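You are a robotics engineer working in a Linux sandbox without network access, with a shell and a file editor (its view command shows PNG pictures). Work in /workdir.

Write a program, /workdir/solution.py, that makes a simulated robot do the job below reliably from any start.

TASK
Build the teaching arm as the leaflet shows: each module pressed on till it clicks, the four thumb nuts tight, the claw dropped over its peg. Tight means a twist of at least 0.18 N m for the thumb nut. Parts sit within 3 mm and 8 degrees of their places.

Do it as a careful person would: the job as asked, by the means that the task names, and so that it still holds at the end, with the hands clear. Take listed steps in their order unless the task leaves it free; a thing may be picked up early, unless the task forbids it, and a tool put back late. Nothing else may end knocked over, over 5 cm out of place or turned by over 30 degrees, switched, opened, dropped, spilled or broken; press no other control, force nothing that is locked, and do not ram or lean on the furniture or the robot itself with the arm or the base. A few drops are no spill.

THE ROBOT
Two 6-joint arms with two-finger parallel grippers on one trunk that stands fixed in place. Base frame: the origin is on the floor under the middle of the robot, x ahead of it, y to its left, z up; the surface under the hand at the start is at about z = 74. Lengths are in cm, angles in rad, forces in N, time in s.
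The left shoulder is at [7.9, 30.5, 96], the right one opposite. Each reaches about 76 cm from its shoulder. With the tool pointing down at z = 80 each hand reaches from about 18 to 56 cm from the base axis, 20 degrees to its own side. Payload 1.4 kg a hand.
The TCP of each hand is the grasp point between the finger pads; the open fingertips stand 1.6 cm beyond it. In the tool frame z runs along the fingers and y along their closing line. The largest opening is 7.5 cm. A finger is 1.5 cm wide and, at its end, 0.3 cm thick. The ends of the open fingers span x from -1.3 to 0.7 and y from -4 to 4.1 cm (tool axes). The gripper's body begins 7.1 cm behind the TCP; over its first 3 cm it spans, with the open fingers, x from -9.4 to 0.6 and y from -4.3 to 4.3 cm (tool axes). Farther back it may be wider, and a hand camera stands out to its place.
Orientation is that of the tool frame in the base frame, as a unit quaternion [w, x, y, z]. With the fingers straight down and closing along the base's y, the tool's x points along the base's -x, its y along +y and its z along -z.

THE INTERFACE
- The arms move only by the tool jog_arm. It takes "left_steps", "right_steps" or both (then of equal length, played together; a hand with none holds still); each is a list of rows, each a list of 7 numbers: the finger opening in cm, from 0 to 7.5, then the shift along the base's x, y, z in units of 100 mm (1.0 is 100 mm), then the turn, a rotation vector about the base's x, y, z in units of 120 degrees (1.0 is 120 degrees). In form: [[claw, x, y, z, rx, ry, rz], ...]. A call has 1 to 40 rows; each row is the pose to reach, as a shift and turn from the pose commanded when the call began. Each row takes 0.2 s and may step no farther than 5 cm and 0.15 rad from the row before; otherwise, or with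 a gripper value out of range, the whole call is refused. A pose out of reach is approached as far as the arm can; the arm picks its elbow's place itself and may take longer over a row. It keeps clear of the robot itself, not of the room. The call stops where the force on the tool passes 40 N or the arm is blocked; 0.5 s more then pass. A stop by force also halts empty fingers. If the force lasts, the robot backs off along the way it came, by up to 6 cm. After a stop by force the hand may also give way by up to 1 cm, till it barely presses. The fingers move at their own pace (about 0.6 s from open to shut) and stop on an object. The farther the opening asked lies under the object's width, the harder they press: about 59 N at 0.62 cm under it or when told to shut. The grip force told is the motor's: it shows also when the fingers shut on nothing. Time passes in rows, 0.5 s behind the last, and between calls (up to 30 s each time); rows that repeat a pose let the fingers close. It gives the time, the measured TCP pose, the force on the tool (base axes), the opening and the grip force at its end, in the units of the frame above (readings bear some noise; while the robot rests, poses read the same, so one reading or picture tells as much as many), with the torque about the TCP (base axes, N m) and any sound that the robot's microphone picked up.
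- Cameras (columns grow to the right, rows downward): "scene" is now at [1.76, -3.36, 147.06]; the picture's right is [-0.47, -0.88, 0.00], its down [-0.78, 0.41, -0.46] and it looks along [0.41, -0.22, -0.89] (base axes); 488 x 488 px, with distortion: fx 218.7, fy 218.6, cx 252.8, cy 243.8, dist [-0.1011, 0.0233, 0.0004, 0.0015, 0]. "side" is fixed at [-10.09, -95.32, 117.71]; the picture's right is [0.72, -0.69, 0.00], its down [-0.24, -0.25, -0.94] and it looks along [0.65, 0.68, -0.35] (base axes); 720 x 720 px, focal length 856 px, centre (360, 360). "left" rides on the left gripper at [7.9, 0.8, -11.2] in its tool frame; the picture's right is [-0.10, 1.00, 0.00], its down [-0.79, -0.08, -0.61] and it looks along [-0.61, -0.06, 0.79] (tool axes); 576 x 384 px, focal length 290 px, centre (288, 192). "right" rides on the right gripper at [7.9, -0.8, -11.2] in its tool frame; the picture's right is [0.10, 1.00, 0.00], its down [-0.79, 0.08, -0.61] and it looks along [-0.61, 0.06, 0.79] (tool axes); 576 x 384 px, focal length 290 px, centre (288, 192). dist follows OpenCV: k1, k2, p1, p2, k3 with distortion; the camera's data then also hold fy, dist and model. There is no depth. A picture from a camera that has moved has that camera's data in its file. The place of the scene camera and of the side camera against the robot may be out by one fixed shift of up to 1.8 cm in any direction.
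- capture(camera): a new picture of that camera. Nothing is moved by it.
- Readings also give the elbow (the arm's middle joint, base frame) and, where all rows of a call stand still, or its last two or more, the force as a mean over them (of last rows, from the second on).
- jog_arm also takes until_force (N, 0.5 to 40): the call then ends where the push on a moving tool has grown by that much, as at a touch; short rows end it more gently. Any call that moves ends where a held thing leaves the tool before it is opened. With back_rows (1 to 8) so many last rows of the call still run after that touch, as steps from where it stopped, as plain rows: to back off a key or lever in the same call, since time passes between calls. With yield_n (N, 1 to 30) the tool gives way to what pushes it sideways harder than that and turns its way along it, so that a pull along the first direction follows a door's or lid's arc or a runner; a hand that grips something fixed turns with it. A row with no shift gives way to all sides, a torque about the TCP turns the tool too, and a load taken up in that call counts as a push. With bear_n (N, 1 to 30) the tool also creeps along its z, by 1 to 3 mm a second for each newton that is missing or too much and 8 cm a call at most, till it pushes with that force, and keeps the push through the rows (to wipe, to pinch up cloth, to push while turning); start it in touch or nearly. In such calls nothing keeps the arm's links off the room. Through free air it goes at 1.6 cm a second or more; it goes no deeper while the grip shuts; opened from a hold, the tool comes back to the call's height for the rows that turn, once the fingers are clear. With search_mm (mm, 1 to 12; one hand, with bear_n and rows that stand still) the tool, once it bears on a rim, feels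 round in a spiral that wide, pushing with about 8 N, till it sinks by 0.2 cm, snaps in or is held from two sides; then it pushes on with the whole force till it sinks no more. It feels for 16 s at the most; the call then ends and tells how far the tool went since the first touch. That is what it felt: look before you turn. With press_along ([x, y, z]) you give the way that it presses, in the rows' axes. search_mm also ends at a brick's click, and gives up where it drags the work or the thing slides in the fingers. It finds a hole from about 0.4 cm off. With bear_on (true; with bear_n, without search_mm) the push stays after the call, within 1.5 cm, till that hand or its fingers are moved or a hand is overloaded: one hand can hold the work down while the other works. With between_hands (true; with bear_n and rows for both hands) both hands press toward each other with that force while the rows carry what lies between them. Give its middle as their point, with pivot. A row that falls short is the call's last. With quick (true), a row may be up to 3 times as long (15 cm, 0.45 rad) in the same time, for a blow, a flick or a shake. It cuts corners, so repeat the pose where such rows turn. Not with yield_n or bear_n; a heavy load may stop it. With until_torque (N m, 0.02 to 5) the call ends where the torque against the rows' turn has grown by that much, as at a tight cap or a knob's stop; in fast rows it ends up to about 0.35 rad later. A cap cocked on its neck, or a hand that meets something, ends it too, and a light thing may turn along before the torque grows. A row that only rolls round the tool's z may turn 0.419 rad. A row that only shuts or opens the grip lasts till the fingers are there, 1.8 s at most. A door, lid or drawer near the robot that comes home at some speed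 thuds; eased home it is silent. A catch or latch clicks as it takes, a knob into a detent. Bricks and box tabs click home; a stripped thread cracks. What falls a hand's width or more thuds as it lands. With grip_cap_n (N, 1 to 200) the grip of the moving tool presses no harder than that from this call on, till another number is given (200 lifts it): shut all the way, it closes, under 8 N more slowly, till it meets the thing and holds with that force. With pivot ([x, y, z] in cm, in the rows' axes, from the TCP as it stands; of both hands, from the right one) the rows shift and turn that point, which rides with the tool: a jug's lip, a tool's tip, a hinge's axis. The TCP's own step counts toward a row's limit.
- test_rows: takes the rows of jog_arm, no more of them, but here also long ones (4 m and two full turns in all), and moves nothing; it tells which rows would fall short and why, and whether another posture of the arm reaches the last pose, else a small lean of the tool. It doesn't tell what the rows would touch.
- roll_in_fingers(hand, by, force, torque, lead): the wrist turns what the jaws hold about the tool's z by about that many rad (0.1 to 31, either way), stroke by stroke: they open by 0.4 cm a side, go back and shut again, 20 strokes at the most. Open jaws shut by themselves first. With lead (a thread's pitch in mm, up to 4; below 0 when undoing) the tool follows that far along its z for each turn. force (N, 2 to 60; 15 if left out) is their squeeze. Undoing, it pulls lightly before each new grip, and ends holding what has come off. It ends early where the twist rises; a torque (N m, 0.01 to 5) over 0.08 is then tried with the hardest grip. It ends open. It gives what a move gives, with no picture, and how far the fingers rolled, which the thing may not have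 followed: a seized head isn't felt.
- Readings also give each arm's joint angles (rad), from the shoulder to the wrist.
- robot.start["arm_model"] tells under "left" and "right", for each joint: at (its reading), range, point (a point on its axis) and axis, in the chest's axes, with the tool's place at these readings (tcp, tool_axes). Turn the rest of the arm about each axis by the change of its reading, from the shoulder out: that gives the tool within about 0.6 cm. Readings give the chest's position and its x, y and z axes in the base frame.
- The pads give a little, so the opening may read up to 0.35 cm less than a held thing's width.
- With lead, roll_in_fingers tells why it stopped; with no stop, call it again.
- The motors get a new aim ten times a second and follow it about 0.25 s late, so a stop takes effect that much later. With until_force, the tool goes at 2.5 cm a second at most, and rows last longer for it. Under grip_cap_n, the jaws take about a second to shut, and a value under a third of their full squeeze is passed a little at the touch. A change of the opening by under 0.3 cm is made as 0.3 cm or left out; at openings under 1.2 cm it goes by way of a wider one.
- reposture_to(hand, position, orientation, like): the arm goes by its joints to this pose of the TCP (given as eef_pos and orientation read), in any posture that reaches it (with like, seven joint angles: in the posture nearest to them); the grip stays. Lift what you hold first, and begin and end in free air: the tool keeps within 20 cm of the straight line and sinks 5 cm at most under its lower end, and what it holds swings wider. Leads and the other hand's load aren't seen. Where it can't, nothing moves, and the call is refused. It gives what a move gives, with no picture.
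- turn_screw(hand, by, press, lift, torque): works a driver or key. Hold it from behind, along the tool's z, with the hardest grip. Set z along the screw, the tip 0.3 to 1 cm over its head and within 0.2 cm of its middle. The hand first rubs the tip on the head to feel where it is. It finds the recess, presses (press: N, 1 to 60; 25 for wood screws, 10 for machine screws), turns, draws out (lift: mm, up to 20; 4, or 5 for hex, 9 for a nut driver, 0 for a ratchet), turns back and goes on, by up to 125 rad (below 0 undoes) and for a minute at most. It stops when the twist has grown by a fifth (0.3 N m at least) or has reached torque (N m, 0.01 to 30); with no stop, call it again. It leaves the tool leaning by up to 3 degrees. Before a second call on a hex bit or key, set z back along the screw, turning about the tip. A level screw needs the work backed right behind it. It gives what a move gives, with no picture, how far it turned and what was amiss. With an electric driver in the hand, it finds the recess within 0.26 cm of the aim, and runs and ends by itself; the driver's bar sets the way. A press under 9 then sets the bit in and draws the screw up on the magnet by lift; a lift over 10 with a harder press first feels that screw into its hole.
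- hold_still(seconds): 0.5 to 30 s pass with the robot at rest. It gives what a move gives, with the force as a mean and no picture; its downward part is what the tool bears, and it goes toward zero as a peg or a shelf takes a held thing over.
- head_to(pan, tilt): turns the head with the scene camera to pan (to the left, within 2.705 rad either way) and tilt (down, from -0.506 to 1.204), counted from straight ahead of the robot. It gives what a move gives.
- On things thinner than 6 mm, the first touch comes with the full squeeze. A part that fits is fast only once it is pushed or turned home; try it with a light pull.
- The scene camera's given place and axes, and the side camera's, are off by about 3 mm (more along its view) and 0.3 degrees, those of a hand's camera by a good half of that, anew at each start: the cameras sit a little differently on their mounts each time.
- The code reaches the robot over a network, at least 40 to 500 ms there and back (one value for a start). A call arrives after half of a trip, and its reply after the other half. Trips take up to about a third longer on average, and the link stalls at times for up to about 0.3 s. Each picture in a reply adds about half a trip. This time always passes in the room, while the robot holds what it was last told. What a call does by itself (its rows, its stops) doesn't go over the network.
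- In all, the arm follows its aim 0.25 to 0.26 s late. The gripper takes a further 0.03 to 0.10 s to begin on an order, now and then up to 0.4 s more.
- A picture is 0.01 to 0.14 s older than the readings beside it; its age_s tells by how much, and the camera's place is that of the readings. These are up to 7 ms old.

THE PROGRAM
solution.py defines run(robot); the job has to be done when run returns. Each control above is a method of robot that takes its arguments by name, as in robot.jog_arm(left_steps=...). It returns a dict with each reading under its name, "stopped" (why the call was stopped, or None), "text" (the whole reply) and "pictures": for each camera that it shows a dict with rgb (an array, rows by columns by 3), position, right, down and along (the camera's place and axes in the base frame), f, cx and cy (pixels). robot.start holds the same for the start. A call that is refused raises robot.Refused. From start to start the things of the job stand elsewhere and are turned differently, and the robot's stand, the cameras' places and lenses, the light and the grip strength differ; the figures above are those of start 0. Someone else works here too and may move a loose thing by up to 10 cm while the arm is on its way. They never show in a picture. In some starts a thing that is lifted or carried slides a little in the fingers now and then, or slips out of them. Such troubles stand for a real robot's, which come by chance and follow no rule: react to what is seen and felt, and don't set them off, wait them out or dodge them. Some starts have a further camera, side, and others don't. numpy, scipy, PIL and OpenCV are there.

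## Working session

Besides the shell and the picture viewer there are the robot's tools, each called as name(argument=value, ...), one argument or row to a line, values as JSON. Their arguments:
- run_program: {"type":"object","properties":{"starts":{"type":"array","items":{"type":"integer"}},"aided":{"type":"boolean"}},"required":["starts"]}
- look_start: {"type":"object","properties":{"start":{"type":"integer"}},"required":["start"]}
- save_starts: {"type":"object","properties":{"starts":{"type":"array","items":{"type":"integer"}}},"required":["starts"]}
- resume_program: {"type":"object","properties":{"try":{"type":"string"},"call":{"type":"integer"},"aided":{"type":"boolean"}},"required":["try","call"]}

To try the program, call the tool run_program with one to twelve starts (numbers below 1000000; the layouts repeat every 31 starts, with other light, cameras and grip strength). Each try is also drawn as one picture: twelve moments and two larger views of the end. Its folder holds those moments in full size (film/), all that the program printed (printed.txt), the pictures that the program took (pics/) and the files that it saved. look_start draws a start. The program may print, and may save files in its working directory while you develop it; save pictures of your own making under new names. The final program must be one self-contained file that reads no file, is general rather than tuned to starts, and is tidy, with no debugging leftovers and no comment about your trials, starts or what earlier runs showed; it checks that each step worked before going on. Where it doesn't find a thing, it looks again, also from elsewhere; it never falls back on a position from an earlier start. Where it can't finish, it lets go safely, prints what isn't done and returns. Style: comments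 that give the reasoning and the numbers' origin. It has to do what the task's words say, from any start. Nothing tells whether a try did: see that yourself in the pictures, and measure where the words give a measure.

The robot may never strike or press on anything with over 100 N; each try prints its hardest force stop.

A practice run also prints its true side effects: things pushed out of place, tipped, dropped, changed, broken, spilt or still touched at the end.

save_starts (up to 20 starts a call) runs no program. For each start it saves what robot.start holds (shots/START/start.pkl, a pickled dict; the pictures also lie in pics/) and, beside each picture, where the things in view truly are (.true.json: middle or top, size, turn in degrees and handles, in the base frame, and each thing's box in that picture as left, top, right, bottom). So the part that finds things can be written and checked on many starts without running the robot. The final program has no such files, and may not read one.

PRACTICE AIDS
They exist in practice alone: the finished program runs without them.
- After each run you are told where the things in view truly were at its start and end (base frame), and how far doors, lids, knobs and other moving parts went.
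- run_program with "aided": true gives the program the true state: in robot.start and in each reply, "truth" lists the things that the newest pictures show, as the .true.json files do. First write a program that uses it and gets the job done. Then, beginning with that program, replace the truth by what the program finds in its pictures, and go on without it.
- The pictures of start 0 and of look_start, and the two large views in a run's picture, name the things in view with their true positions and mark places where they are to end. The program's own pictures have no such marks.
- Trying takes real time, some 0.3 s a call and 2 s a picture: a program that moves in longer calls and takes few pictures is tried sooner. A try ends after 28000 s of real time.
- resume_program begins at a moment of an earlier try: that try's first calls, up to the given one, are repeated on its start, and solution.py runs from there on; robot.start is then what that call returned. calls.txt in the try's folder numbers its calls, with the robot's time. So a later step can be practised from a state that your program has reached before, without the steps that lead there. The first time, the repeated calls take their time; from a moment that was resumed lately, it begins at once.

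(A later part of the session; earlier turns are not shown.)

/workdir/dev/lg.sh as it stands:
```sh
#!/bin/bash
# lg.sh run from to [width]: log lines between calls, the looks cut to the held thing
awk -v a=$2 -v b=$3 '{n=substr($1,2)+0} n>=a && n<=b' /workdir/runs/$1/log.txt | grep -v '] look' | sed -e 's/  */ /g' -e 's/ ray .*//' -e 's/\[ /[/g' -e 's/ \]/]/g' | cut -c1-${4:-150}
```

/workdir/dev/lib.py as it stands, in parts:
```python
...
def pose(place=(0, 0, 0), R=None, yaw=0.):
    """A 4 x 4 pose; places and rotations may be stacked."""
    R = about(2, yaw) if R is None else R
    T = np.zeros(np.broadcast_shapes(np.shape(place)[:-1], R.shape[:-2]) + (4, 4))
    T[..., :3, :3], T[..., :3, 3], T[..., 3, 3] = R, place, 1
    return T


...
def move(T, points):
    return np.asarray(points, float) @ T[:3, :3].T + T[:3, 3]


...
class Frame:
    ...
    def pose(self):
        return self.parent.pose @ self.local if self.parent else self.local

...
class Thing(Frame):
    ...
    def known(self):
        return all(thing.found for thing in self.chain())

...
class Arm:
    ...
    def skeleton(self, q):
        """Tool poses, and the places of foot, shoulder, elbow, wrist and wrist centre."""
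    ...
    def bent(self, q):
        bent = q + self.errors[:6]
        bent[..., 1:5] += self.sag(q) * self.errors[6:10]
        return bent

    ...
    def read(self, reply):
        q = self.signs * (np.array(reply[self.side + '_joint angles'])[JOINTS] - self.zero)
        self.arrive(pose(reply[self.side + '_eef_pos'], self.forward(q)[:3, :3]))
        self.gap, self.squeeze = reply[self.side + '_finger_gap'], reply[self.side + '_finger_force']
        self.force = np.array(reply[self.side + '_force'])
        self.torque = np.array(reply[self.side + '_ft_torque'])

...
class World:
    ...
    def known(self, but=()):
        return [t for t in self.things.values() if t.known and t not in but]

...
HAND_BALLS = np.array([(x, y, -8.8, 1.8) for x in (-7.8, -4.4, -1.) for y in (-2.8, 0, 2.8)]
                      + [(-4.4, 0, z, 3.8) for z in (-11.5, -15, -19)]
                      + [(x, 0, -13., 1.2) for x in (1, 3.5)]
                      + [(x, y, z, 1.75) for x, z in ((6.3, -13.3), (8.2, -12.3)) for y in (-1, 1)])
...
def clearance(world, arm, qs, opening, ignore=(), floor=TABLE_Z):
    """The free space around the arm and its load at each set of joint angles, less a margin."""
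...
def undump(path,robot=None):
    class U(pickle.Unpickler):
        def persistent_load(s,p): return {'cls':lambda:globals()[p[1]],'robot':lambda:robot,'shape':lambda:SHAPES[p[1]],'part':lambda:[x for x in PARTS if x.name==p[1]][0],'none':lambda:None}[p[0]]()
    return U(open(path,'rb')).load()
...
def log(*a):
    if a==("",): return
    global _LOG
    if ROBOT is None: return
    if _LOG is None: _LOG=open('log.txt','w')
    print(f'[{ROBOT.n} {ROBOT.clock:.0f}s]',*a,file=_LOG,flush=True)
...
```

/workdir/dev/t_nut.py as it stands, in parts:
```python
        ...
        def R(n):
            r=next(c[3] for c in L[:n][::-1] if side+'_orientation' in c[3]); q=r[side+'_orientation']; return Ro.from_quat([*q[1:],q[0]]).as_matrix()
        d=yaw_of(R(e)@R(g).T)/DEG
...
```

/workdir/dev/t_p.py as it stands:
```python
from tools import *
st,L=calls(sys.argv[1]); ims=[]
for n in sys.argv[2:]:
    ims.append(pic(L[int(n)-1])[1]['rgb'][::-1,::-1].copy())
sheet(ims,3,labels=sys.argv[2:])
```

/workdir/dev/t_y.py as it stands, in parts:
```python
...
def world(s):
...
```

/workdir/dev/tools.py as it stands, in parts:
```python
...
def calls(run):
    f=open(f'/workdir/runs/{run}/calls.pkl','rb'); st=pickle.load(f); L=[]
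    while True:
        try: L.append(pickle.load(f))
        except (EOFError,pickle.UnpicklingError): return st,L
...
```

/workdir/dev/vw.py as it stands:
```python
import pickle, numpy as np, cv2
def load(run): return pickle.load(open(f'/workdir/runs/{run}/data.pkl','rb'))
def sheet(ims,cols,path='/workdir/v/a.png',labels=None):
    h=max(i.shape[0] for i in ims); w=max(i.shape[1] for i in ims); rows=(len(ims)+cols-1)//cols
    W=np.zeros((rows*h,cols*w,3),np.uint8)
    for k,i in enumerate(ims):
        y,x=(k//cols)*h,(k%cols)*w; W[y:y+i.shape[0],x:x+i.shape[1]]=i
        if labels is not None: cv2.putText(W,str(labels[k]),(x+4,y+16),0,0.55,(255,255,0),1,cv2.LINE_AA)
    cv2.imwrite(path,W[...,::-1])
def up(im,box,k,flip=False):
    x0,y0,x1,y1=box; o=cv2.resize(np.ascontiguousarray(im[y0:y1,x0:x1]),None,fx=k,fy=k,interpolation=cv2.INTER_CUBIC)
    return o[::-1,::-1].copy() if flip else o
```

```bash
cd /workdir; for r in runs/034_*; do echo == $r; grep "#####\|SETBACK\|=====\|catch_th" $r/log.txt | sed -n '/flipping/,$p' | sed -e 's/  */ /g' -e 's/ F \[.*//' | cut -c1-130 ; done | head -150
```

```text
== runs/034_start3001
[233 369s] ##### flipping nut 1 5 1
[246 399s] ##### flipping nut 1 1 0
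[263 439s] ===== nut 1 right 15 35 cost 1.0 4.9 3.9
[284 479s] SETBACK nut 1 it is upside down | fit:2517 set_on:2493 run:2053 enter:1936 is_in:1948 meets_thread:1971
[293 492s] ===== righting nut 1 5 2
[308 530s] ===== righting nut 1 2 0
[323 564s] ===== nut 1 right 195 35 cost 1.0 4.9 3.9
[339 597s] see catch_thread T (-0.01 -0.02 0.63|-0.1 0.1 -49.3)
[341 600s] ##### threaded nut 1
[341 600s] ##### fit nut 1 True
[355 627s] ##### flipping nut 2 5 1
[368 654s] ##### flipping nut 2 0 0
[381 682s] ===== nut 2 right 150 25 cost 0.3 4.9 3.9
[397 714s] see catch_thread T (0.02 -0.02 0.63|0.3 0.1 -48.8)
[399 716s] ##### threaded nut 2
[399 716s] ##### fit nut 2 True
[414 745s] ##### flipping nut 3 5 1
[427 773s] ##### flipping nut 3 1 0
[444 811s] ===== nut 3 right 30 25 cost 0.3 4.9 3.9
[458 838s] SETBACK nut 3 it is upside down | fit:2517 set_on:2493 run:2053 enter:1936 is_in:1948 meets_thread:1971
[465 850s] ===== righting nut 3 5 1
[479 882s] ===== righting nut 3 1 0
[495 918s] ===== nut 3 left 135 15 cost 0.1 4.9 3.9
[510 944s] see catch_thread T (-0.01 -0.04 0.62|-0.2 0.3 -48.9)
[512 947s] ##### threaded nut 3
[512 947s] ##### fit nut 3 True
== runs/034_start3002
[231 464s] ##### flipping nut 1 5 1
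[244 497s] ##### flipping nut 1 1 0
[261 541s] ===== nut 1 right 90 30 cost 0.7 4.9 3.9
[275 575s] SETBACK nut 1 it is upside down | fit:2517 set_on:2493 run:2053 enter:1936 is_in:1948 meets_thread:1971
[282 590s] ===== righting nut 1 5 1
[297 624s] ===== righting nut 1 1 0
[313 665s] ===== nut 1 left 120 25 cost 0.3 4.9 3.9
[328 699s] see catch_thread T (-0.06 -0.02 0.65|-0.6 0.5 -49.2)
[330 703s] ##### threaded nut 1
[330 703s] ##### fit nut 1 True
[343 732s] ##### flipping nut 2 5 1
[356 765s] ##### flipping nut 2 1 0
[371 804s] ===== nut 2 right 45 20 cost 0.3 4.9 3.9
[385 837s] SETBACK nut 2 it is upside down | fit:2517 set_on:2493 run:2053 enter:1936 is_in:1948 meets_thread:1971
[392 852s] ===== righting nut 2 5 1
[407 893s] ===== righting nut 2 1 0
[422 933s] ===== nut 2 right 195 35 cost 0.6 4.9 3.9
[438 972s] see catch_thread T (-0.01 0.09 0.58|0.8 0.3 -48.7)
[440 976s] ##### threaded nut 2
[440 976s] ##### fit nut 2 True
[454 1007s] ##### flipping nut 3 5 2
[469 1042s] ##### flipping nut 3 2 0
[485 1085s] ===== nut 3 left 0 15 cost 0.1 4.9 3.9
[500 1121s] SETBACK nut 3 it is upside down | fit:2517 set_on:2493 run:2053 enter:1936 is_in:1948 meets_thread:1971
[508 1134s] ===== righting nut 3 5 2
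[520 1179s] SETBACK nut 3 stopped in row 3 (left hand): the force on the tool passed its limit at 48 N (the readings are from afte
[527 1202s] SETBACK nut 3 stopped in row 3 (left hand): the force on the tool passed its limit at 40 N (the readings are from afte
[535 1221s] ===== righting nut 3 4 4
[541 1245s] SETBACK nut 3 the fingers met something 0.0 cm wide | fit:2517 set_on:2467 relay:2417 pick:2357
[549 1263s] SETBACK nut 3 it lies toppled over | fit:2517 set_on:2469
[557 1309s] SETBACK nut 3 it lies toppled over | fit:2517 set_on:2469
[557 1309s] ##### fit nut 3 False
== runs/034_start3005
[254 408s] ##### flipping nut 1 5 1
[256 417s] ##### SETBACK it lies elsewhere than thought | run:2633 relay:2417 pick:2347
[256 417s] ===== righting nut 1 5 1
[259 434s] SETBACK nut 1 it lies elsewhere than thought | fit:2517 set_on:2467 relay:2417 pick:2347
[259 434s] ===== righting nut 1 5 1
[274 463s] ===== righting nut 1 1 0
[290 500s] ===== nut 1 left 120 25 cost 0.3 4.9 3.9
[304 526s] SETBACK nut 1 it is upside down | fit:2517 set_on:2493 run:2053 enter:1936 is_in:1948 meets_thread:1971
[311 540s] ===== righting nut 1 5 1
[325 570s] ===== righting nut 1 1 0
[342 609s] ===== nut 1 right 105 30 cost 0.5 4.9 3.9
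[357 637s] see catch_thread T (0.01 -0.04 0.63|0.0 0.0 -48.1)
[359 640s] ##### threaded nut 1
[359 640s] ##### fit nut 1 True
[373 669s] ##### flipping nut 2 5 1
[387 706s] ##### flipping nut 2 1 0
[403 742s] ===== nut 2 right 135 20 cost 0.1 4.9 3.9
[417 769s] SETBACK nut 2 it is upside down | fit:2517 set_on:2493 run:2053 enter:1936 is_in:1948 meets_thread:1971
[424 781s] ===== righting nut 2 5 3
[439 819s] ===== righting nut 2 3 0
[456 859s] ===== nut 2 right 225 20 cost 0.1 4.9 3.9
[471 889s] see catch_thread T (-0.02 -0.03 0.61|0.1 0.4 -48.7)
[473 892s] ##### threaded nut 2
[473 892s] ##### fit nut 2 True
[488 920s] ##### flipping nut 3 5 3
[506 963s] ##### flipping nut 3 3 0
[522 1000s] ===== nut 3 left 270 10 cost 0.1 4.9 3.9
[537 1031s] SETBACK nut 3 it is upside down | fit:2517 set_on:2493 run:2053 enter:1936 is_in:1948 meets_thread:1971
[545 1043s] ===== righting nut 3 5 2
[560 1076s] ===== righting nut 3 2 0
[575 1112s] ===== nut 3 right 315 15 cost 0.1 4.9 3.9
[590 1140s] see catch_thread T (-0.01 0.04 0.54|0.5 0.4 -49.6)
[592 1143s] ##### threaded nut 3
[592 1143s] ##### fit nut 3 True
== runs/034_start3008
[316 739s] ##### flipping nut 1 5 1
[329 776s] ##### flipping nut 1 0 0
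[343 808s] ===== nut 1 right 45 20 cost 0.2 4.9 3.9
[359 844s] see catch_thread T (0.02 0.08 0.54|-0.1 0.0 -49.8)
[361 848s] ##### threaded nut 1
[361 848s] ##### fit nut 1 True
[375 881s] ##### flipping nut 2 5 1
[389 921s] ##### flipping nut 2 1 0
[404 960s] ===== nut 2 right 60 15 cost 0.1 4.9 3.9
[431 1016s] see catch_thread T (-0.01 0.01 0.58|0.2 0.4 -50.1)
[435 1024s] see catch_thread T (-0.03 0.07 0.51|-0.0 0.1 -50.1)
[437 1028s] ##### threaded nut 2
[437 1028s] ##### fit nut 2 True
[440 1038s] ##### SETBACK it lies elsewhere than thought | run:2629 relay:2417 pick:2347
[440 1038s] ===== nut 3 left 105 25 cost 0.2 4.9 3.9
[455 1067s] see catch_thread T (-0.01 0.00 0.61|-0.3 0.3 -49.2)
[457 1071s] ##### threaded nut 3
[457 1071s] ##### fit nut 3 True
== runs/034_start3011
[222 468s] ##### flipping nut 1 5 1
[238 511s] ##### flipping nut 1 1 0
[252 549s] ===== nut 1 right 15 40 cost 1.2 4.9 3.9
[267 590s] SETBACK nut 1 it is upside down | fit:2517 set_on:2493 run:2053 enter:1936 is_in:1948 meets_thread:1971
[276 610s] ===== righting nut 1 5 2
[291 655s] ===== nut 1 left 105 30 cost 0.4 4.9 3.9
[308 693s] SETBACK nut 1 it is upside down | fit:2517 set_on:2493 run:2053 enter:1936 is_in:1948 meets_thread:1971
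[315 710s] ===== righting nut 1 5 1
[330 755s] ===== righting nut 1 1 0
[344 793s] ===== nut 1 right 15 40 cost 1.2 4.9 3.9
[360 836s] see catch_thread T (0.01 -0.09 0.65|-0.1 0.2 -48.5)
[362 840s] ##### threaded nut 1
[362 840s] ##### fit nut 1 True
[376 873s] ##### flipping nut 2 5 1
[391 917s] ##### flipping nut 2 1 0
[406 956s] ===== nut 2 right 15 30 cost 0.6 4.9 3.9
[420 992s] SETBACK nut 2 it is upside down | fit:2517 set_on:2493 run:2053 enter:1936 is_in:1948 meets_thread:1971
[427 1007s] ===== righting nut 2 5 2
[442 1058s] ===== righting nut 2 2 0
[457 1098s] ===== nut 2 right 195 30 cost 0.7 4.9 3.9
[472 1135s] see catch_thread T (0.02 -0.02 0.61|-0.1 -0.2 -49.1)
[474 1138s] ##### threaded nut 2
[474 1138s] ##### fit nut 2 True
[488 1172s] ##### flipping nut 3 5 1
[502 1216s] ##### flipping nut 3 1 0
[516 1255s] ===== nut 3 right 30 25 cost 0.4 4.9 3.9
[553 1327s] see catch_thread T (-0.21 0.23 0.91|0.4 1.0 -49.2)
[556 1334s] SETBACK nut 3 it is upside down | fit:2517 set_on:2493 run:2053 enter:1936 is_in:1948 meets_thread:1971
[564 1352s] ===== righting nut 3 5 3
[578 1392s] ===== righting nut 3 3 0
[593 1431s] ===== nut 3 left 240 15 cost 0.1 4.9 3.9
[609 1468s] see catch_thread T (0.08 0.06 0.54|-0.3 0.5 -49.6)
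[611 1472s] ##### threaded nut 3
[611 1472s] ##### fit nut 3 True
```

```bash
cd /workdir; bash dev/lg.sh 034_start3008 404 437 150; echo; bash dev/lg.sh 034_start3002 500 557 170; echo;  bash dev/lg.sh 034_start3011 516 556 150
```

```text
[404 960s] ===== nut 2 right 60 15 cost 0.1 4.9 3.9
[406 968s] approach (1.44 0.00 -4.32|0.5 -0.5 -0.9) moved (-0.01 -0.01 -0.00|0.0 0.0 -0.0)
[408 970s] approach (0.65 0.02 -2.06|-0.2 -0.2 0.2) moved (0.01 0.01 0.00|0.0 0.0 -0.0)
[409 974s] gripped 2.38 58.2 [1. 0.5 3.3] (-0.36 0.16 -0.07|0.1 0.6 0.3)
[411 976s] lifted (0.02 0.01 0.02|0.0 0.1 0.0) 0.83 2.38
[413 983s] see enter F (0.10 0.25 2.72|0.5 -0.2 -0.6) F [-9.7 -4.1 -2.1] aim [0. 0.]
[415 986s] see enter F (0.07 0.05 1.34|0.2 -0.3 -0.0) F [-0.7 -0.9 1.7] aim [0. 0.]
[417 990s] see enter T (-0.15 -0.07 0.65|0.2 0.3 -0.0) F [3. 1.9 10.3] aim [0. 0.]
[419 994s] see enter T (-0.14 -0.06 0.67|-0.3 0.8 0.0) F [4.3 0.6 9.3] aim [0. 0.]
[421 997s] see enter F (-0.17 0.11 1.28|-0.1 0.5 0.0) F [-0.4 -0.6 1.6] aim [0. 0.]
[423 1001s] see enter T (0.00 -0.24 0.66|-0.2 -0.1 0.0) F [3.2 1.9 11.] aim [0. 0.]
[425 1005s] see enter T (0.00 -0.23 0.67|-0.2 -0.3 0.0) F [4.8 1.3 9.9] aim [0. 0.]
[427 1008s] see enter F (0.02 -0.21 0.87|-0.5 -0.4 0.0) F [2.1 1.6 1.7] aim [0. 0.]
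[429 1011s] see enter T (-0.06 0.07 0.37|-0.1 -0.2 0.1) F [-0.6 -0.8 1.6] aim [0. 0.]
[431 1016s] see catch_thread T (-0.01 0.01 0.58|0.2 0.4 -50.1) F [-2.7 -0.1 -3.2] aim [0. 0.]
[433 1020s] see enter T (-0.03 -0.03 0.44|-0.1 -0.2 0.2) F [-8. -2.5 -0.1] aim [0.02 -0.02]
[435 1024s] see catch_thread T (-0.03 0.07 0.51|-0.0 0.1 -50.1) F [-1.4 -1.2 -3.] aim [0.02 -0.02]
[437 1028s] released (-0.02 -0.08 0.10|-0.0 -0.0 0.0) 0.7 clicks 0
[437 1028s] ##### threaded nut 2
[437 1028s] ##### fit nut 2 True

[500 1121s] SETBACK nut 3 it is upside down | fit:2517 set_on:2493 run:2053 enter:1936 is_in:1948 meets_thread:1971
[505 1130s] down -0.1 [-1.3 0.3 1.7] 0.9
[506 1132s] down -0.4 [2.7 -2.1 7.4] 0.9
[508 1134s] ===== righting nut 3 5 2
[511 1153s] approach (-1.78 -2.67 -3.55|-0.5 0.5 -0.1) moved (0.01 -0.00 -0.01|0.0 -0.0 -0.0)
[513 1156s] approach (-0.58 -1.25 -1.23|0.4 0.1 0.5) moved (0.01 -0.01 -0.01|-0.0 -0.0 -0.0)
[514 1160s] gripped 2.37 59.9 [2.9 -1.1 0.1] (0.05 0.04 -0.16|0.0 0.2 -0.2)
[516 1161s] lifted (-0.02 -0.00 -0.02|0.1 -0.4 0.0) 0.77 2.37
[520 1179s] HEARD None stopped in row 3 (left hand): the force on the tool passed its limit at 48 N (the readings are from after the stop); the commanded pose is now the 
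[520 1179s] SETBACK nut 3 stopped in row 3 (left hand): the force on the tool passed its limit at 48 N (the readings are from after the stop); the commanded pose is now t
[526 1200s] down -0.1 [-4.1 -8.6 27.9] 13.0
[527 1202s] HEARD None stopped in row 3 (left hand): the force on the tool passed its limit at 40 N (the readings are from after the stop); the commanded pose is now the 
[527 1202s] SETBACK nut 3 stopped in row 3 (left hand): the force on the tool passed its limit at 40 N (the readings are from after the stop); the commanded pose is now t
[527 1202s] SEEK nut 3 [32.78 20.94 75.29]
[529 1208s] guess nut 3 0.69 [36.78 20.56 75.29] 2 -9
[535 1221s] find nut 3 [(2, 20.9), (2, 20.9), (4, 21.0), (4, 21.0)]
[535 1221s] guess nut 3 0.77 [37.19 20.54 75.31] 4 -92
[535 1221s] examined nut 3 [37.24 20.52 75.26] 89.7
[535 1221s] ===== righting nut 3 4 4
[537 1236s] approach (0.18 3.47 -2.44|1.0 1.0 -1.3) moved (0.02 -0.02 -0.04|-0.7 0.1 -0.1)
[539 1238s] approach (0.28 1.48 -1.30|-1.1 -0.6 -0.2) moved (0.04 -0.02 -0.03|-1.2 -0.0 -0.2)
[540 1242s] gripped 0.0 45.9 [-0.7 -4.5 16.4] (-0.07 -0.17 -1.33|-2.3 -0.6 1.6)
[541 1245s] SETBACK nut 3 the fingers met something 0.0 cm wide | fit:2517 set_on:2467 relay:2417 pick:2357
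[541 1245s] SEEK nut 3 [37.28 20.5 75.23]
[543 1251s] guess nut 3 0.76 [37.16 20.81 75.19] 4 92
[549 1263s] find nut 3 [(2, 20.1), (2, 20.1), (4, 20.0), (4, 20.0)]
[549 1263s] guess nut 3 0.77 [36.96 20.84 75.44] 1 172
[549 1263s] examined nut 3 [37.19 20.8 75.2] 89.8
[549 1263s] SETBACK nut 3 it lies toppled over | fit:2517 set_on:2469
[549 1263s] SEEK nut 3 [37.19 20.8 75.2]
[551 1296s] guess nut 3 0.8 [37.19 20.76 75.18] 1 175
[557 1309s] find nut 3 [(1, 20.3), (1, 20.3), (3, 20.0), (3, 20.0)]
[557 1309s] guess nut 3 0.74 [37.24 20.82 75.31] 1 176
[557 1309s] examined nut 3 [37.2 20.79 75.19] 89.4
[557 1309s] SETBACK nut 3 it lies toppled over | fit:2517 set_on:2469
[557 1309s] ##### fit nut 3 False

[516 1255s] ===== nut 3 right 30 25 cost 0.4 4.9 3.9
[518 1263s] approach (1.81 -0.89 -4.31|0.4 -0.4 -0.7) moved (-0.01 0.03 -0.00|0.0 -0.0 0.0)
[520 1266s] approach (0.60 -0.48 -1.91|-0.0 0.0 0.3) moved (-0.00 0.03 0.00|0.0 -0.0 -0.0)
[521 1270s] gripped 2.43 53.3 [-2.9 1.9 4.7] (-0.05 -0.07 -0.02|0.2 0.3 0.1)
[523 1271s] lifted (-0.02 -0.00 -0.03|0.0 -0.2 -0.0) 0.85 2.43
[525 1279s] see enter F (0.06 0.11 2.90|1.2 -0.2 -1.4) F [-0.4 1.1 1.1] aim [0. 0.]
[527 1282s] see enter F (-0.14 0.09 1.34|0.3 0.4 0.3) F [-4.5 -2.8 0.3] aim [0. 0.]
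[529 1285s] see enter T (0.12 -0.27 0.72|-0.1 0.1 0.4) F [-2.5 -1.9 10.3] aim [0. 0.]
[531 1290s] see enter T (0.09 -0.24 0.72|-0.3 0.1 0.4) F [1.7 0.7 11.2] aim [0. 0.]
[533 1292s] see enter F (-0.11 -0.05 0.98|-0.1 0.0 0.4) F [-5.8 -4. 0.6] aim [0. 0.]
[535 1296s] see enter T (-0.03 -0.17 0.73|0.4 0.4 0.4) F [2.1 1.8 11.4] aim [0. 0.]
[537 1300s] see enter T (-0.04 -0.15 0.73|0.2 0.6 0.3) F [4.1 1.9 10.] aim [0. 0.]
[539 1303s] see enter F (0.25 -0.32 0.88|-0.3 -0.5 0.2) F [2.8 1.3 0.1] aim [0. 0.]
[541 1306s] see enter F (-0.05 0.13 1.52|0.5 0.1 0.1) F [-8.2 -5.4 -0.4] aim [0. 0.]
[543 1310s] see enter T (0.18 -0.24 0.74|0.0 0.3 -0.2) F [2.2 -0.1 12.8] aim [0. 0.]
[545 1314s] see enter T (0.16 -0.22 0.75|-0.1 0.3 -0.2) F [3.2 1.1 10.6] aim [0. 0.]
[547 1317s] see enter F (0.20 -0.07 0.77|-0.1 -0.1 -0.3) F [3.6 1.8 7.7] aim [0. 0.]
[549 1319s] see enter F (0.14 -0.08 1.22|-0.2 -0.2 -0.3) F [-2.9 -1.8 -1.5] aim [0. 0.]
[551 1323s] see enter T (-0.01 -0.02 0.46|0.2 0.0 -0.1) F [-1.3 -1.8 0.6] aim [0. 0.]
[553 1327s] see catch_thread T (-0.21 0.23 0.91|0.4 1.0 -49.2) F [6.4 4.8 -1.3] aim [0. 0.]
[555 1332s] see enter T (0.08 -0.08 0.08|0.1 -0.7 -0.4) F [8.7 4.9 0.4] aim [-0.04 0.04]
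[556 1334s] SETBACK nut 3 it is upside down | fit:2517 set_on:2493 run:2053 enter:1936 is_in:1948 meets_thread:1971
```

```bash
cd /workdir/dev; cat > t_c.py <<'E'
from tools import *
st,L=calls(sys.argv[1]); a,b=int(sys.argv[2]),int(sys.argv[3])
for n,name,kw,d,t in L[a-1:b]:
    s='left' if 'left_steps' in kw or kw.get('camera')=='left' else 'right'
    print(n,name,len(kw.get(s+'_steps',[])),d.get(s+'_eef_pos'),d.get(s+'_joint angles'),'F',d.get(s+'_force'),'gap',d.get(s+'_finger_gap'),(d.get('stopped') or '')[:60])
E
python t_c.py 034_start3002 514 541; python t_p.py 034_start3002 513 516 518 524 529 535 537 539 543
```

```text
514 jog_arm 6 [49.69, 10.8, 76.01] [0.279, 1.183, 0.0, 0.906, 1.246, 0.937, -1.822] F [2.9, -1.1, 0.1] gap 2.37 
515 jog_arm 4 [49.65, 10.85, 79.6] [0.279, 1.117, 0.0, 0.887, 1.325, 0.937, -1.82] F [-2.4, 0.6, -2.3] gap 2.37 
516 capture 0 None None F None gap None 
517 jog_arm 40 [36.56, 20.38, 83.77] [-0.131, 0.431, 0.0, 2.199, 0.403, 0.831, 0.798] F [2.5, 0.7, -0.7] gap 2.37 
518 jog_arm 19 [32.7, 22.99, 77.93] [-0.305, 0.564, 0.0, 2.752, -0.422, 0.775, 1.967] F [-0.7, -1.2, 2.8] gap 2.37 
519 capture 0 None None F None gap None 
520 jog_arm 3 [32.78, 22.89, 77.54] [-0.318, 0.634, 0.0, 2.744, -0.489, 0.728, 1.962] F [-3.0, 1.8, 2.4] gap 2.37 stopped in row 3 (left hand): the force on the tool passed i
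521 jog_arm 2 [32.74, 22.93, 77.72] [-0.321, 0.62, 0.0, 2.747, -0.473, 0.728, 1.962] F [-0.4, -0.6, -3.0] gap 2.37 
522 jog_arm 40 [20.67, 22.49, 85.1] [0.48, 0.298, 0.0, 2.175, 1.068, 1.67, 0.363] F [-2.3, 1.2, 0.1] gap 2.37 
523 jog_arm 22 [32.87, 20.05, 79.67] [0.764, 0.991, 0.0, 1.614, 1.225, 2.189, -0.52] F [-2.7, 2.5, 2.1] gap 2.37 
524 capture 0 None None F None gap None 
525 jog_arm 4 [33.08, 20.26, 78.61] [0.766, 1.056, 0.0, 1.581, 1.239, 2.217, -0.522] F [-4.4, -2.9, 13.0] gap 2.37 
526 jog_arm 7 [32.99, 20.36, 78.54] [0.77, 1.072, 0.0, 1.576, 1.25, 2.227, -0.51] F [-4.1, -8.6, 27.9] gap 2.37 
527 jog_arm 9 [32.75, 20.26, 79.11] [0.777, 1.066, 0.0, 1.571, 1.281, 2.222, -0.513] F [1.5, -3.5, 1.4] gap 3.72 stopped in row 3 (left hand): the force on the tool passed i
528 jog_arm 27 [26.63, 22.88, 90.42] [0.354, 0.007, 0.0, 2.124, 1.007, 1.621, 0.091] F [3.7, -1.4, 0.7] gap 7.49 
529 capture 0 None None F None gap None 
530 jog_arm 8 [34.28, 24.79, 85.74] [0.302, 0.281, 0.0, 2.011, 0.84, 1.609, -0.688] F [-3.7, 0.0, 0.4] gap 7.49 
531 capture 0 None None F None gap None 
532 jog_arm 15 [34.55, 18.95, 85.45] [0.281, 0.326, 0.0, 1.951, 0.848, 1.609, 0.862] F [-4.0, 1.6, 0.2] gap 7.49 
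533 capture 0 None None F None gap None 
534 jog_arm 8 [33.38, 21.82, 85.43] [0.297, 0.318, 0.0, 1.969, 0.843, 1.611, 0.108] F [1.2, -0.9, -1.0] gap 7.49 
535 capture 0 None None F None gap None 
536 jog_arm 37 [37.23, 17.5, 79.54] [0.747, 1.101, 0.0, 1.356, 1.318, 2.227, -0.579] F [-0.3, 0.2, 2.0] gap 3.58 
537 capture 0 None None F None gap None 
538 jog_arm 4 [37.22, 19.51, 78.48] [0.716, 1.1, 0.0, 1.436, 1.246, 2.258, -0.627] F [1.3, -2.7, -1.3] gap 3.58 
539 capture 0 None None F None gap None 
540 jog_arm 6 [37.48, 21.19, 78.5] [0.689, 1.07, 0.0, 1.52, 1.176, 2.309, -0.677] F [-0.7, -4.5, 16.4] gap 0.0 
541 jog_arm 9 [37.37, 17.61, 81.41] [0.764, 1.066, 0.0, 1.382, 1.354, 2.279, -0.613] F [-2.5, 2.0, 0.5] gap 3.6 Traceback (most recent call last):
  File "/workdir/dev/t_p.py", line 4, in <module>
    ims.append(pic(L[int(n)-1])[1]['rgb'][::-1,::-1].copy())
               ~~~^^^^^^^^^^^^^
  File "/workdir/dev/tools.py", line 13, in pic
    (k,p),=c[3]['pictures'].items(); p=dict(p); p['rgb']=cv2.imdecode(p['rgb'],1); return k,p
    ^^^^^^
ValueError: not enough values to unpack (expected 1, got 0)
```

View /workdir/v/a.png

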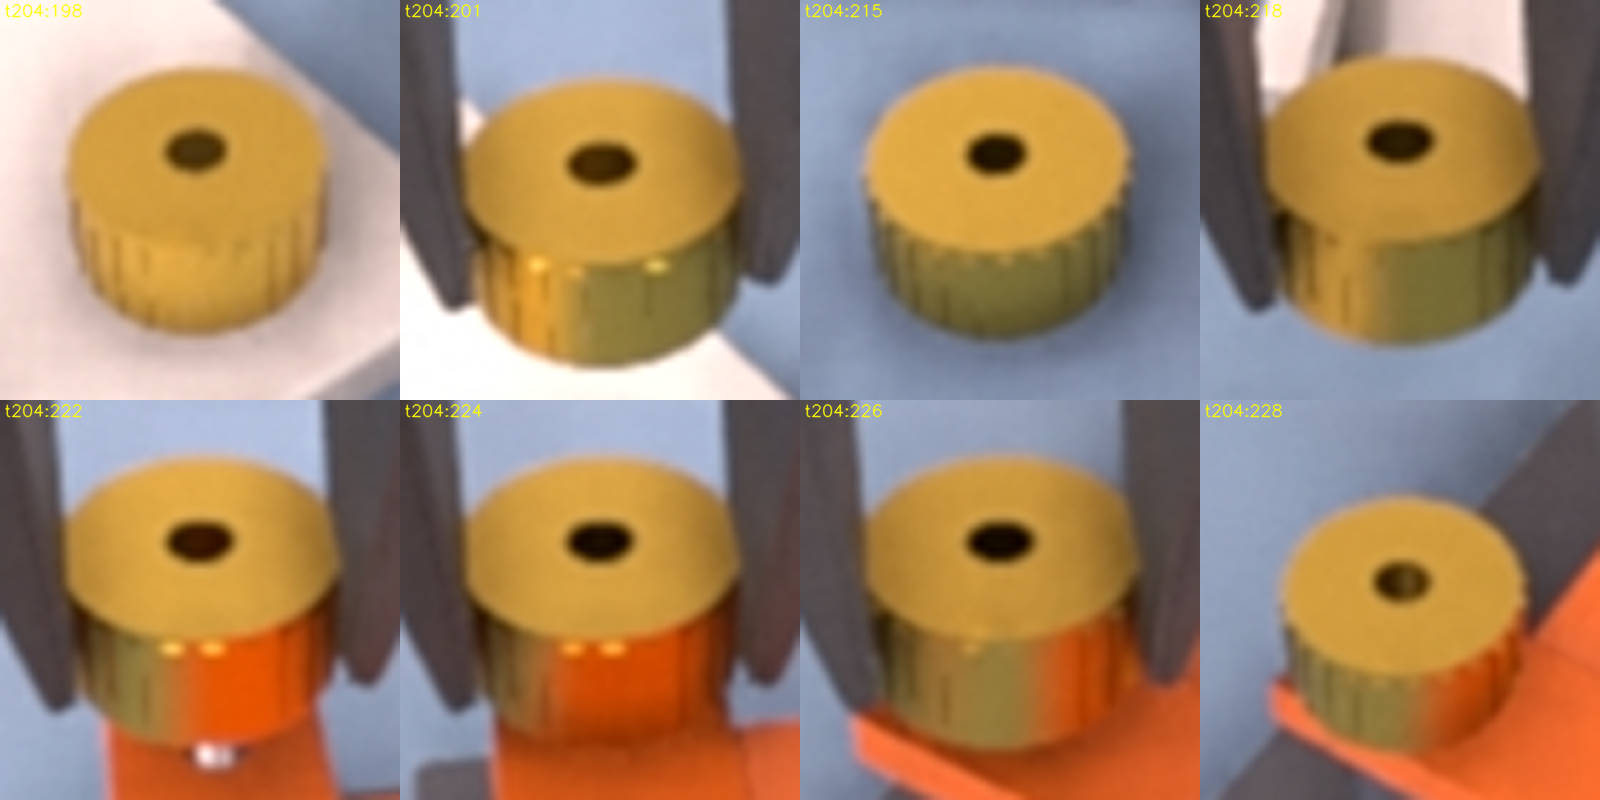

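```bash
cd /workdir/dev; cat > t_k.py <<'E'
from tools import *
import glob
run=sys.argv[1]; st,L=calls(run)
job=undump(glob.glob(f'/workdir/runs/{run}/j*{sys.argv[2]}.pkl')[0]); world=job.world
for n in map(int,sys.argv[3:]):
    _,name,kw,d,t=L[n-1]; arm=[a for a in world.arms if a.side+'_steps' in kw][0]; arm.read(d)
    T=arm.tool.pose; P=move(T,HAND_BALLS[:,:3]); J=arm.skeleton(arm.bent(arm.q))[1]
    print(n,'tool',T[:3,3],'z',T[:3,2],'x',T[:3,0],'y',T[:3,1],'clear',clearance(world,arm,arm.q,arm.gap,ignore=[world['nut 3']]))
    k=(P[:,2]-HAND_BALLS[:,3]).argsort()[:3]; print('   low balls',[(tuple(HAND_BALLS[i]),P[i].round(1)) for i in k]); print('   joints',J[2:].round(1).tolist())
print({t.name:t.pose[:3,3].round(1).tolist() for t in world.known() if t.parent is None})
E
python t_k.py 034_start3002 nut3 518 520 525 526 540; python t_p.py 034_start3002 516 519 524 529 535 539
```

```text
518 tool [32.45 22.5  78.55] z [ 0.38 -0.66 -0.65] x [ 0.33 -0.56  0.76] y [-0.86 -0.51  0.01] clear [1.57]
   low balls [((np.float64(-7.8), np.float64(-2.8), np.float64(-8.8), np.float64(1.8)), array([28.9, 34.1, 78.4])), ((np.float64(-7.8), np.float64(0.0), np.float64(-8.8), np.float64(1.8)), array([26.5, 32.7, 78.4])), ((np.float64(-7.8), np.float64(2.8), np.float64(-8.8), np.float64(1.8)), array([24.1, 31.2, 78.4]))]
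   joints [[21.5, 35.0, 118.2], [23.0, 35.4, 93.1], [24.7, 36.0, 85.9]]
520 tool [32.52 22.43 78.17] z [ 0.39 -0.68 -0.62] x [ 0.32 -0.53  0.79] y [-0.86 -0.5   0.01] clear [1.4]
   low balls [((np.float64(-7.8), np.float64(-2.8), np.float64(-8.8), np.float64(1.8)), array([29. , 34. , 77.5])), ((np.float64(-7.8), np.float64(0.0), np.float64(-8.8), np.float64(1.8)), array([26.6, 32.6, 77.5])), ((np.float64(-7.8), np.float64(2.8), np.float64(-8.8), np.float64(1.8)), array([24.2, 31.2, 77.5]))]
   joints [[22.9, 35.6, 117.2], [22.9, 35.6, 92.0], [24.6, 36.2, 84.8]]
525 tool [32.83 20.13 78.11] z [-0.    0.79 -0.61] x [0.02 0.61 0.79] y [ 1.   -0.01 -0.02] clear [1.3]
   low balls [((np.float64(-7.8), np.float64(2.8), np.float64(-8.8), np.float64(1.8)), array([35.5,  8.4, 77.3])), ((np.float64(-7.8), np.float64(0.0), np.float64(-8.8), np.float64(1.8)), array([32.7,  8.4, 77.3])), ((np.float64(-7.8), np.float64(-2.8), np.float64(-8.8), np.float64(1.8)), array([29.9,  8.4, 77.4]))]
   joints [[24.2, 12.7, 108.8], [36.4, 1.0, 90.1], [32.8, 4.4, 84.6]]
526 tool [32.73 20.24 78.04] z [-0.    0.8  -0.59] x [0.02 0.59 0.8 ] y [ 1.   -0.01 -0.02] clear [0.99]
   low balls [((np.float64(-7.8), np.float64(2.8), np.float64(-8.8), np.float64(1.8)), array([35.4,  8.5, 77. ])), ((np.float64(-7.8), np.float64(0.0), np.float64(-8.8), np.float64(1.8)), array([32.6,  8.5, 77. ])), ((np.float64(-7.8), np.float64(-2.8), np.float64(-8.8), np.float64(1.8)), array([29.8,  8.6, 77.1]))]
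   joints [[24.2, 12.5, 108.4], [36.3, 0.8, 89.6], [32.7, 4.4, 84.2]]
540 tool [37.25 21.07 77.93] z [ 0.06  0.78 -0.62] x [0.06 0.62 0.78] y [ 1.   -0.09 -0.01] clear [1.29]
   low balls [((np.float64(-7.8), np.float64(2.8), np.float64(-8.8), np.float64(1.8)), array([39. ,  9.1, 77.3])), ((np.float64(-7.8), np.float64(0.0), np.float64(-8.8), np.float64(1.8)), array([36.2,  9.4, 77.3])), ((np.float64(-7.8), np.float64(-2.8), np.float64(-8.8), np.float64(1.8)), array([33.5,  9.6, 77.3]))]
   joints [[25.6, 14.0, 108.5], [39.3, 2.7, 90.6], [36.0, 5.5, 84.6]]
{'base': [51.4, -6.8, 74.0], 'leaflet': [67.8, -7.1, 74.0], 'tray': [44.1, 26.5, 74.0], 'disc': [52.3, -26.6, 74.0], 'forearm': [60.9, -23.4, 74.0], 'upper': [51.4, -46.1, 74.0], 'claw': [73.1, -33.9, 74.0], 'shoulder': [52.3, -34.3, 74.0], 'elbow': [68.5, 27.6, 74.0], 'head': [64.0, 34.1, 74.0], 'stand': [57.9, 14.9, 74.0]}
```

View /workdir/v/a.png

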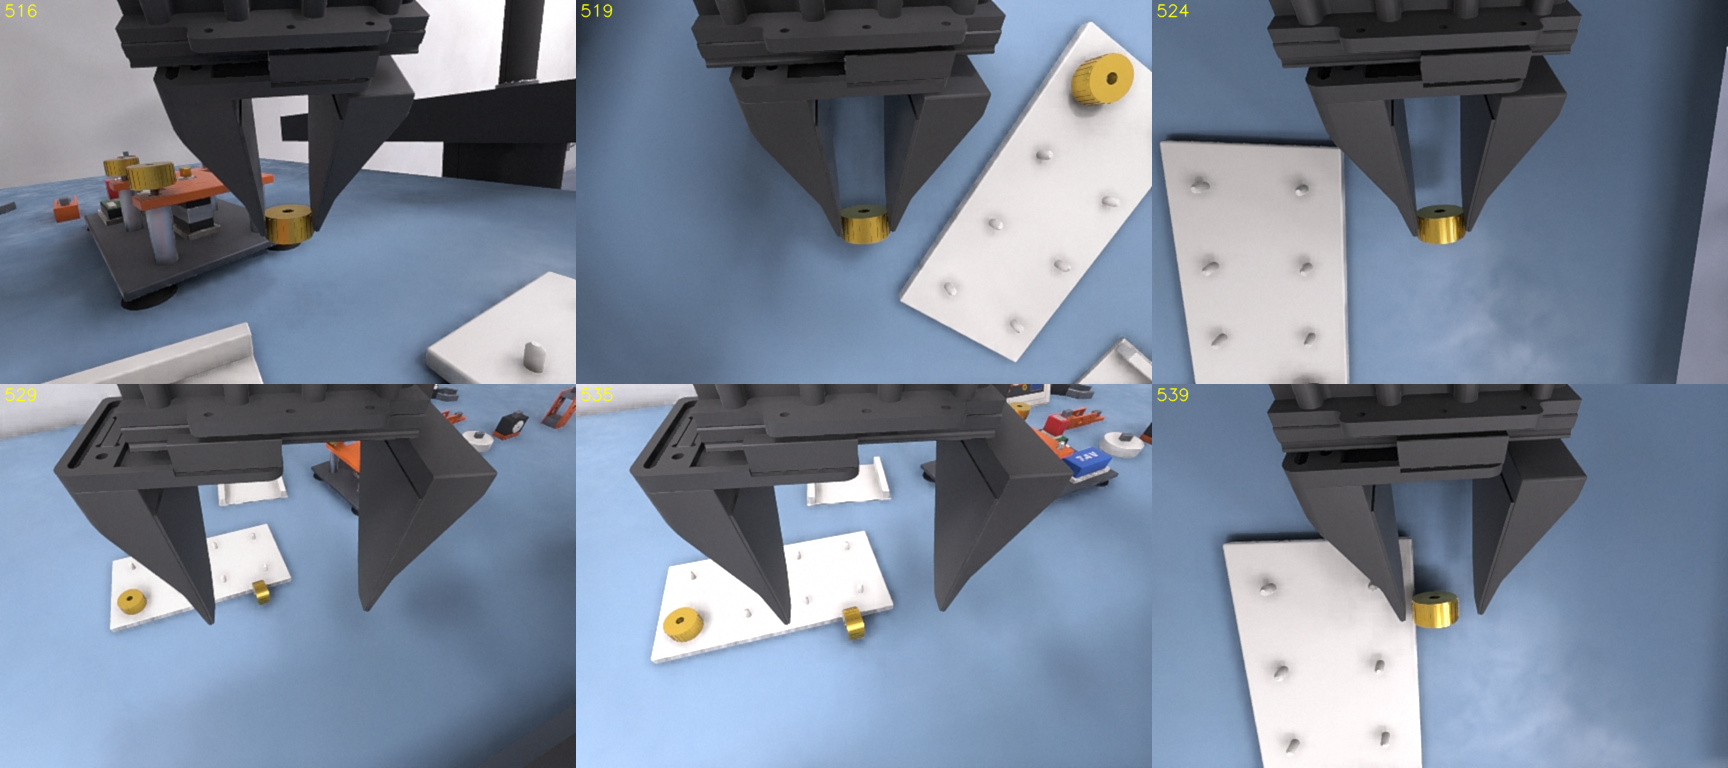

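```bash
cd /workdir/dev; cat > t_d.py <<'E'
from tools import *
import glob,re
from scipy.spatial.transform import Rotation as Ro
rows=[]
for f in sorted(glob.glob('/workdir/runs/034_*/log.txt')+glob.glob('/workdir/runs/027_start10*/log.txt')):
    run=f.split('/')[-2]
    try: st,L=calls(run)
    except Exception as e: continue
    what=''
    for l in open(f):
        if 'righting' in l or 'flipping' in l: what=l.split(None,3)[3].strip()[:28]
        if '] ' in l and (' down ' in l or ' gripped ' in l):
            n=int(l[1:].split()[0]); _,name,kw,d,t=L[n-1]; s='left' if 'left_steps' in kw else 'right'
            q=d[s+'_orientation']; R=Ro.from_quat(q[1:]+q[:1]).as_matrix(); tilt=np.degrees(np.arctan2(-R[2,0],-R[2,2]))
            if tilt<-30: rows.append((round(tilt),run[-4:],n,d[s+'_eef_pos'][2],what,re.sub(' +',' ',l.split(']',1)[1].strip())[:75]))
for r in sorted(rows): print(*r)
E
python t_d.py | head -90
```

```text
-57 3008 154 78.84 righting servo 4 0 down -0.1 [-0.2 5.2 20.4] 6.0
-55 3002 526 78.54 righting nut 3 5 2 down -0.1 [-4.1 -8.6 27.9] 13.0
-53 1021 200 78.56 righting head 1 0 -45 down -0.1 [-3.9 -3.7 26.6] 11.6
-53 3002 540 78.5 righting nut 3 4 4 gripped 0.0 45.9 [-0.7 -4.5 16.4] (-0.07 -0.17 -1.33|-2.3 -0.6 1.6)
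-52 1002 99 78.3 righting spacer 1 4 0 -50 down -0.1 [ 0.7 5.5 11.3] 2.2
-51 1016 212 78.0 righting elbow 1 0 -50 down -0.1 [-0.7 -9.8 15.6] 6.6
-49 1011 53 77.23 righting head 2 0 -50 down -0.1 [-0.4 -2.5 12.5] 2.4
-49 1021 52 77.92 righting upper 2 0 -45 down -0.1 [-1.7 -5.7 17.2] 6.9
-49 3001 306 77.39 righting nut 1 5 2 down -0.1 [-2.6 5.5 19.7] 2.6
-46 1003 100 78.26 righting elbow 2 0 -45 down -0.1 [-5.7 8.2 7.3] 1.9
-46 3011 289 76.81 righting nut 1 5 2 down -0.1 [ 0.5 4.7 27.5] 7.8
-45 1052 155 76.87 righting elbow 1 0 -45 down -0.1 [ 2. -4.7 12. ] 2.0
-44 3011 576 76.77 righting nut 3 5 3 down -0.4 [-1.9 1. 8.7] 1.8
-43 3011 575 76.82 righting nut 3 5 3 down -0.1 [-2.9 1.3 4.3] 1.8
-42 1003 64 77.96 righting upper 4 0 -40 down -0.1 [-1.6 -0.6 5.6] 2.0
-42 3002 295 76.21 righting nut 1 5 1 down -0.4 [-1. 1.4 9.3] 1.9
-42 3002 405 76.21 righting nut 2 5 1 down -0.4 [-3.2 -0.4 8.3] 1.6
-42 3005 272 76.29 righting nut 1 5 1 down -0.7 [ 4.9 -3.8 9.5] 2.2
-41 3001 477 76.31 righting nut 3 5 1 down -0.1 [-3.9 1.5 4.3] 0.9
-41 3002 294 76.21 righting nut 1 5 1 down -0.1 [-2.7 1. 3.8] 1.9
-41 3002 404 76.19 righting nut 2 5 1 down -0.1 [ 0.7 -1.1 4.3] 1.6
-41 3005 270 76.26 righting nut 1 5 1 down -0.1 [-2.8 1. 3.3] 2.2
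-41 3005 271 76.24 righting nut 1 5 1 down -0.4 [-0.5 0.4 5.2] 2.2
-40 3002 475 76.18 flipping nut 3 2 0 gripped 2.39 60.0 [-3.8 0.8 2.8] (0.05 -0.14 0.02|-0.0 -0.6 0.1)
-40 3005 385 76.87 flipping nut 2 5 1 down -0.1 [-2.2 3.3 15.4] 2.6
-40 3005 494 76.12 flipping nut 3 5 3 gripped 2.42 52.9 [0.5 0. 1.8] (-0.05 0.10 -0.20|0.2 0.1 0.0)
-40 3005 512 76.47 flipping nut 3 3 0 gripped 2.36 53.1 [-3.1 0.5 3. ] (-0.03 0.11 0.04|0.1 0.4 0.0)
-40 3008 327 77.9 flipping nut 1 5 1 down -0.1 [-3.8 3.1 22.8] 6.3
-40 3008 387 77.82 flipping nut 2 5 1 down -0.1 [-2.7 2.3 19.6] 2.9
-40 3011 500 76.54 flipping nut 3 5 1 down -0.1 [ 2.8 0.9 18.7] 2.8
-39 1002 67 76.97 righting servo 3 0 -40 down -0.1 [-1.3 -1.8 5.6] 0.6
-39 1016 95 76.22 righting battery 2 0 50 gripped 5.5 54.7 [ 4.9 -2.5 -0.1] (0.01 0.02 -0.05|-0.2 0.1 -0.1)
-39 1026 193 76.05 righting radio 3 0 -40 down -0.1 [-3.4 1.5 6. ] 2.9
-39 3002 354 76.38 flipping nut 2 5 1 down -0.1 [-0.8 -0.7 10.6] 0.9
-39 3005 288 77.06 righting nut 1 1 0 down -0.4 [ 0.6 -1.9 6.2] 0.7
-39 3011 440 76.37 righting nut 2 5 2 down -0.1 [ 2.3 2.6 18.9] 2.1
-38 1021 135 77.67 righting shoulder 3 0 -35 down -0.4 [-1.1 -0.1 7.6] 1.6
-38 3001 366 77.34 flipping nut 2 5 1 down -0.1 [-2.2 3. 24.6] 6.9
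-38 3001 425 77.3 flipping nut 3 5 1 down -0.1 [-3.2 2.7 18.8] 3.1
-38 3005 287 77.09 righting nut 1 1 0 down -0.1 [ 2.2 -1.7 2.1] 0.7
-37 1021 103 76.87 righting nut 3 1 0 -35 down -0.1 [-3.4 -0.3 9.1] 1.7
-37 1021 134 77.68 righting shoulder 3 0 -35 down -0.1 [-1.4 -0.2 3.5] 1.6
-37 1026 68 77.21 righting servo 1 0 -35 down -0.4 [-1.9 0.5 7.8] 1.8
-37 3001 244 77.19 flipping nut 1 5 1 down -0.1 [-0.8 4.4 23.6] 4.8
-37 3002 310 76.45 righting nut 1 1 0 down -0.4 [-3. 0.7 4.7] 2.0
-37 3002 311 76.43 righting nut 1 1 0 down -0.7 [-0.8 -1. 8.7] 2.0
-37 3005 339 76.51 righting nut 1 1 0 down -0.4 [ 0.9 -1.7 5.1] 2.5
-37 3005 340 76.47 righting nut 1 1 0 down -0.7 [-1.5 0.2 7.8] 2.5
-37 3005 401 76.49 flipping nut 2 1 0 down -0.4 [-2.5 -0.1 6.2] 1.3
-37 3005 437 76.63 righting nut 2 5 3 down -0.4 [-5.1 -0.4 9.5] 1.9
-37 3005 453 76.3 righting nut 2 3 0 down -0.4 [-3.4 2.1 3.1] 1.5
-37 3005 454 76.27 righting nut 2 3 0 down -0.7 [-1. -1. 7.] 1.5
-37 3005 558 76.61 righting nut 3 5 2 down -0.4 [-2.3 1. 6.5] 2.5
-37 3011 236 75.9 flipping nut 1 5 1 down -0.7 [-1.4 1.4 7.8] 3.4
-37 3011 404 76.41 flipping nut 2 1 0 down -0.4 [-0.4 0.8 9.5] 2.1
-37 3011 590 76.73 righting nut 3 3 0 down -0.1 [-2.8 2. 3.7] 1.6
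-37 3011 591 76.71 righting nut 3 3 0 down -0.4 [-4.3 2.9 5. ] 1.6
-36 1016 50 76.45 righting spacer 2 1 0 55 gripped 1.26 55.0 [-3.9 1.8 1. ] (-0.11 0.04 0.02|0.0 0.5 0.1)
-36 1026 67 77.28 righting servo 1 0 -35 down -0.1 [-3.8 -0.2 3.8] 1.8
-36 1036 100 77.21 righting shoulder 4 0 -35 down -0.1 [-2.3 -0.6 5.9] 2.1
-36 1052 59 76.28 righting spacer 2 3 0 55 gripped 1.26 52.9 [-3. 0.6 2.3] (-0.01 0.07 -0.05|0.3 0.1 -0.0)
-36 1052 193 76.48 righting radio 4 0 55 gripped 2.28 53.0 [-2.9 -1. 3.3] (-0.05 -0.01 -0.01|-0.2 0.1 -0.4)
-36 3001 261 76.03 flipping nut 1 1 0 down -0.7 [-1.5 1.4 6.7] 2.1
-36 3001 321 76.38 righting nut 1 2 0 down -0.4 [-0.2 0.6 6.2] 2.0
-36 3001 440 76.38 flipping nut 3 1 0 down -0.1 [-4.2 -1. 1.5] 2.2
-36 3001 441 76.16 flipping nut 3 1 0 down -0.4 [-2.5 1.2 4.5] 2.2
-36 3001 442 76.14 flipping nut 3 1 0 down -0.7 [-0.6 0.7 6.2] 2.2
-36 3001 493 75.97 righting nut 3 1 0 down -0.4 [ 2.9 -1.2 5.3] 1.9
-36 3002 242 76.92 flipping nut 1 5 1 down -0.1 [-2.3 4.4 28.2] 6.8
-36 3002 259 75.79 flipping nut 1 1 0 down -0.7 [-1.1 -0.1 8.7] 1.7
-36 3002 309 76.47 righting nut 1 1 0 down -0.1 [-3.1 1.2 3.7] 2.0
-36 3002 419 76.41 righting nut 2 1 0 down -0.1 [-3.2 0.2 2.8] 2.1
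-36 3002 420 76.38 righting nut 2 1 0 down -0.4 [-0.3 -0.8 6.5] 2.1
-36 3005 323 76.53 righting nut 1 5 1 down -0.1 [-0.8 0.4 8.6] 1.7
-36 3005 338 76.54 righting nut 1 1 0 down -0.1 [-4.4 2.4 3.9] 2.5
-36 3005 400 76.49 flipping nut 2 1 0 down -0.1 [-3.2 1.1 3.8] 1.3
-36 3005 436 76.63 righting nut 2 5 3 down -0.1 [-1.8 -0.7 3. ] 1.9
-36 3005 452 76.32 righting nut 2 3 0 down -0.1 [-2.5 1.4 2.2] 1.5
-36 3005 557 76.66 righting nut 3 5 2 down -0.1 [0.4 1.5 3.6] 2.5
-36 3005 573 76.38 righting nut 3 2 0 down -0.1 [-4. 1.3 5. ] 1.6
-36 3011 235 75.96 flipping nut 1 5 1 down -0.4 [-2.8 2.3 6.2] 3.4
-36 3011 250 76.58 flipping nut 1 1 0 down -0.1 [-1.7 1.2 6.1] 1.3
-36 3011 342 76.38 righting nut 1 1 0 down -0.1 [-0.6 0.4 5.7] 1.6
-36 3011 388 76.02 flipping nut 2 5 1 down -0.1 [-2.6 0.3 4.4] 1.6
-36 3011 389 75.95 flipping nut 2 5 1 down -0.4 [-1.6 1. 8.3] 1.6
-36 3011 403 76.46 flipping nut 2 1 0 down -0.1 [-2.6 -0.1 4.6] 2.1
-36 3011 454 76.43 righting nut 2 2 0 down -0.1 [1.8 0.8 2.8] 1.8
-36 3011 455 76.39 righting nut 2 2 0 down -0.4 [-1.7 -0.6 6.1] 1.8
-36 3011 514 76.37 flipping nut 3 1 0 down -0.1 [-1.9 2.8 5.8] 2.0
-35 1010 166 76.3 righting elbow 1 0 55 gripped 3.12 51.6 [-0.8 -1.2 1.1] (-0.18 0.08 -0.02|0.5 -0.1 -0.5)
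```

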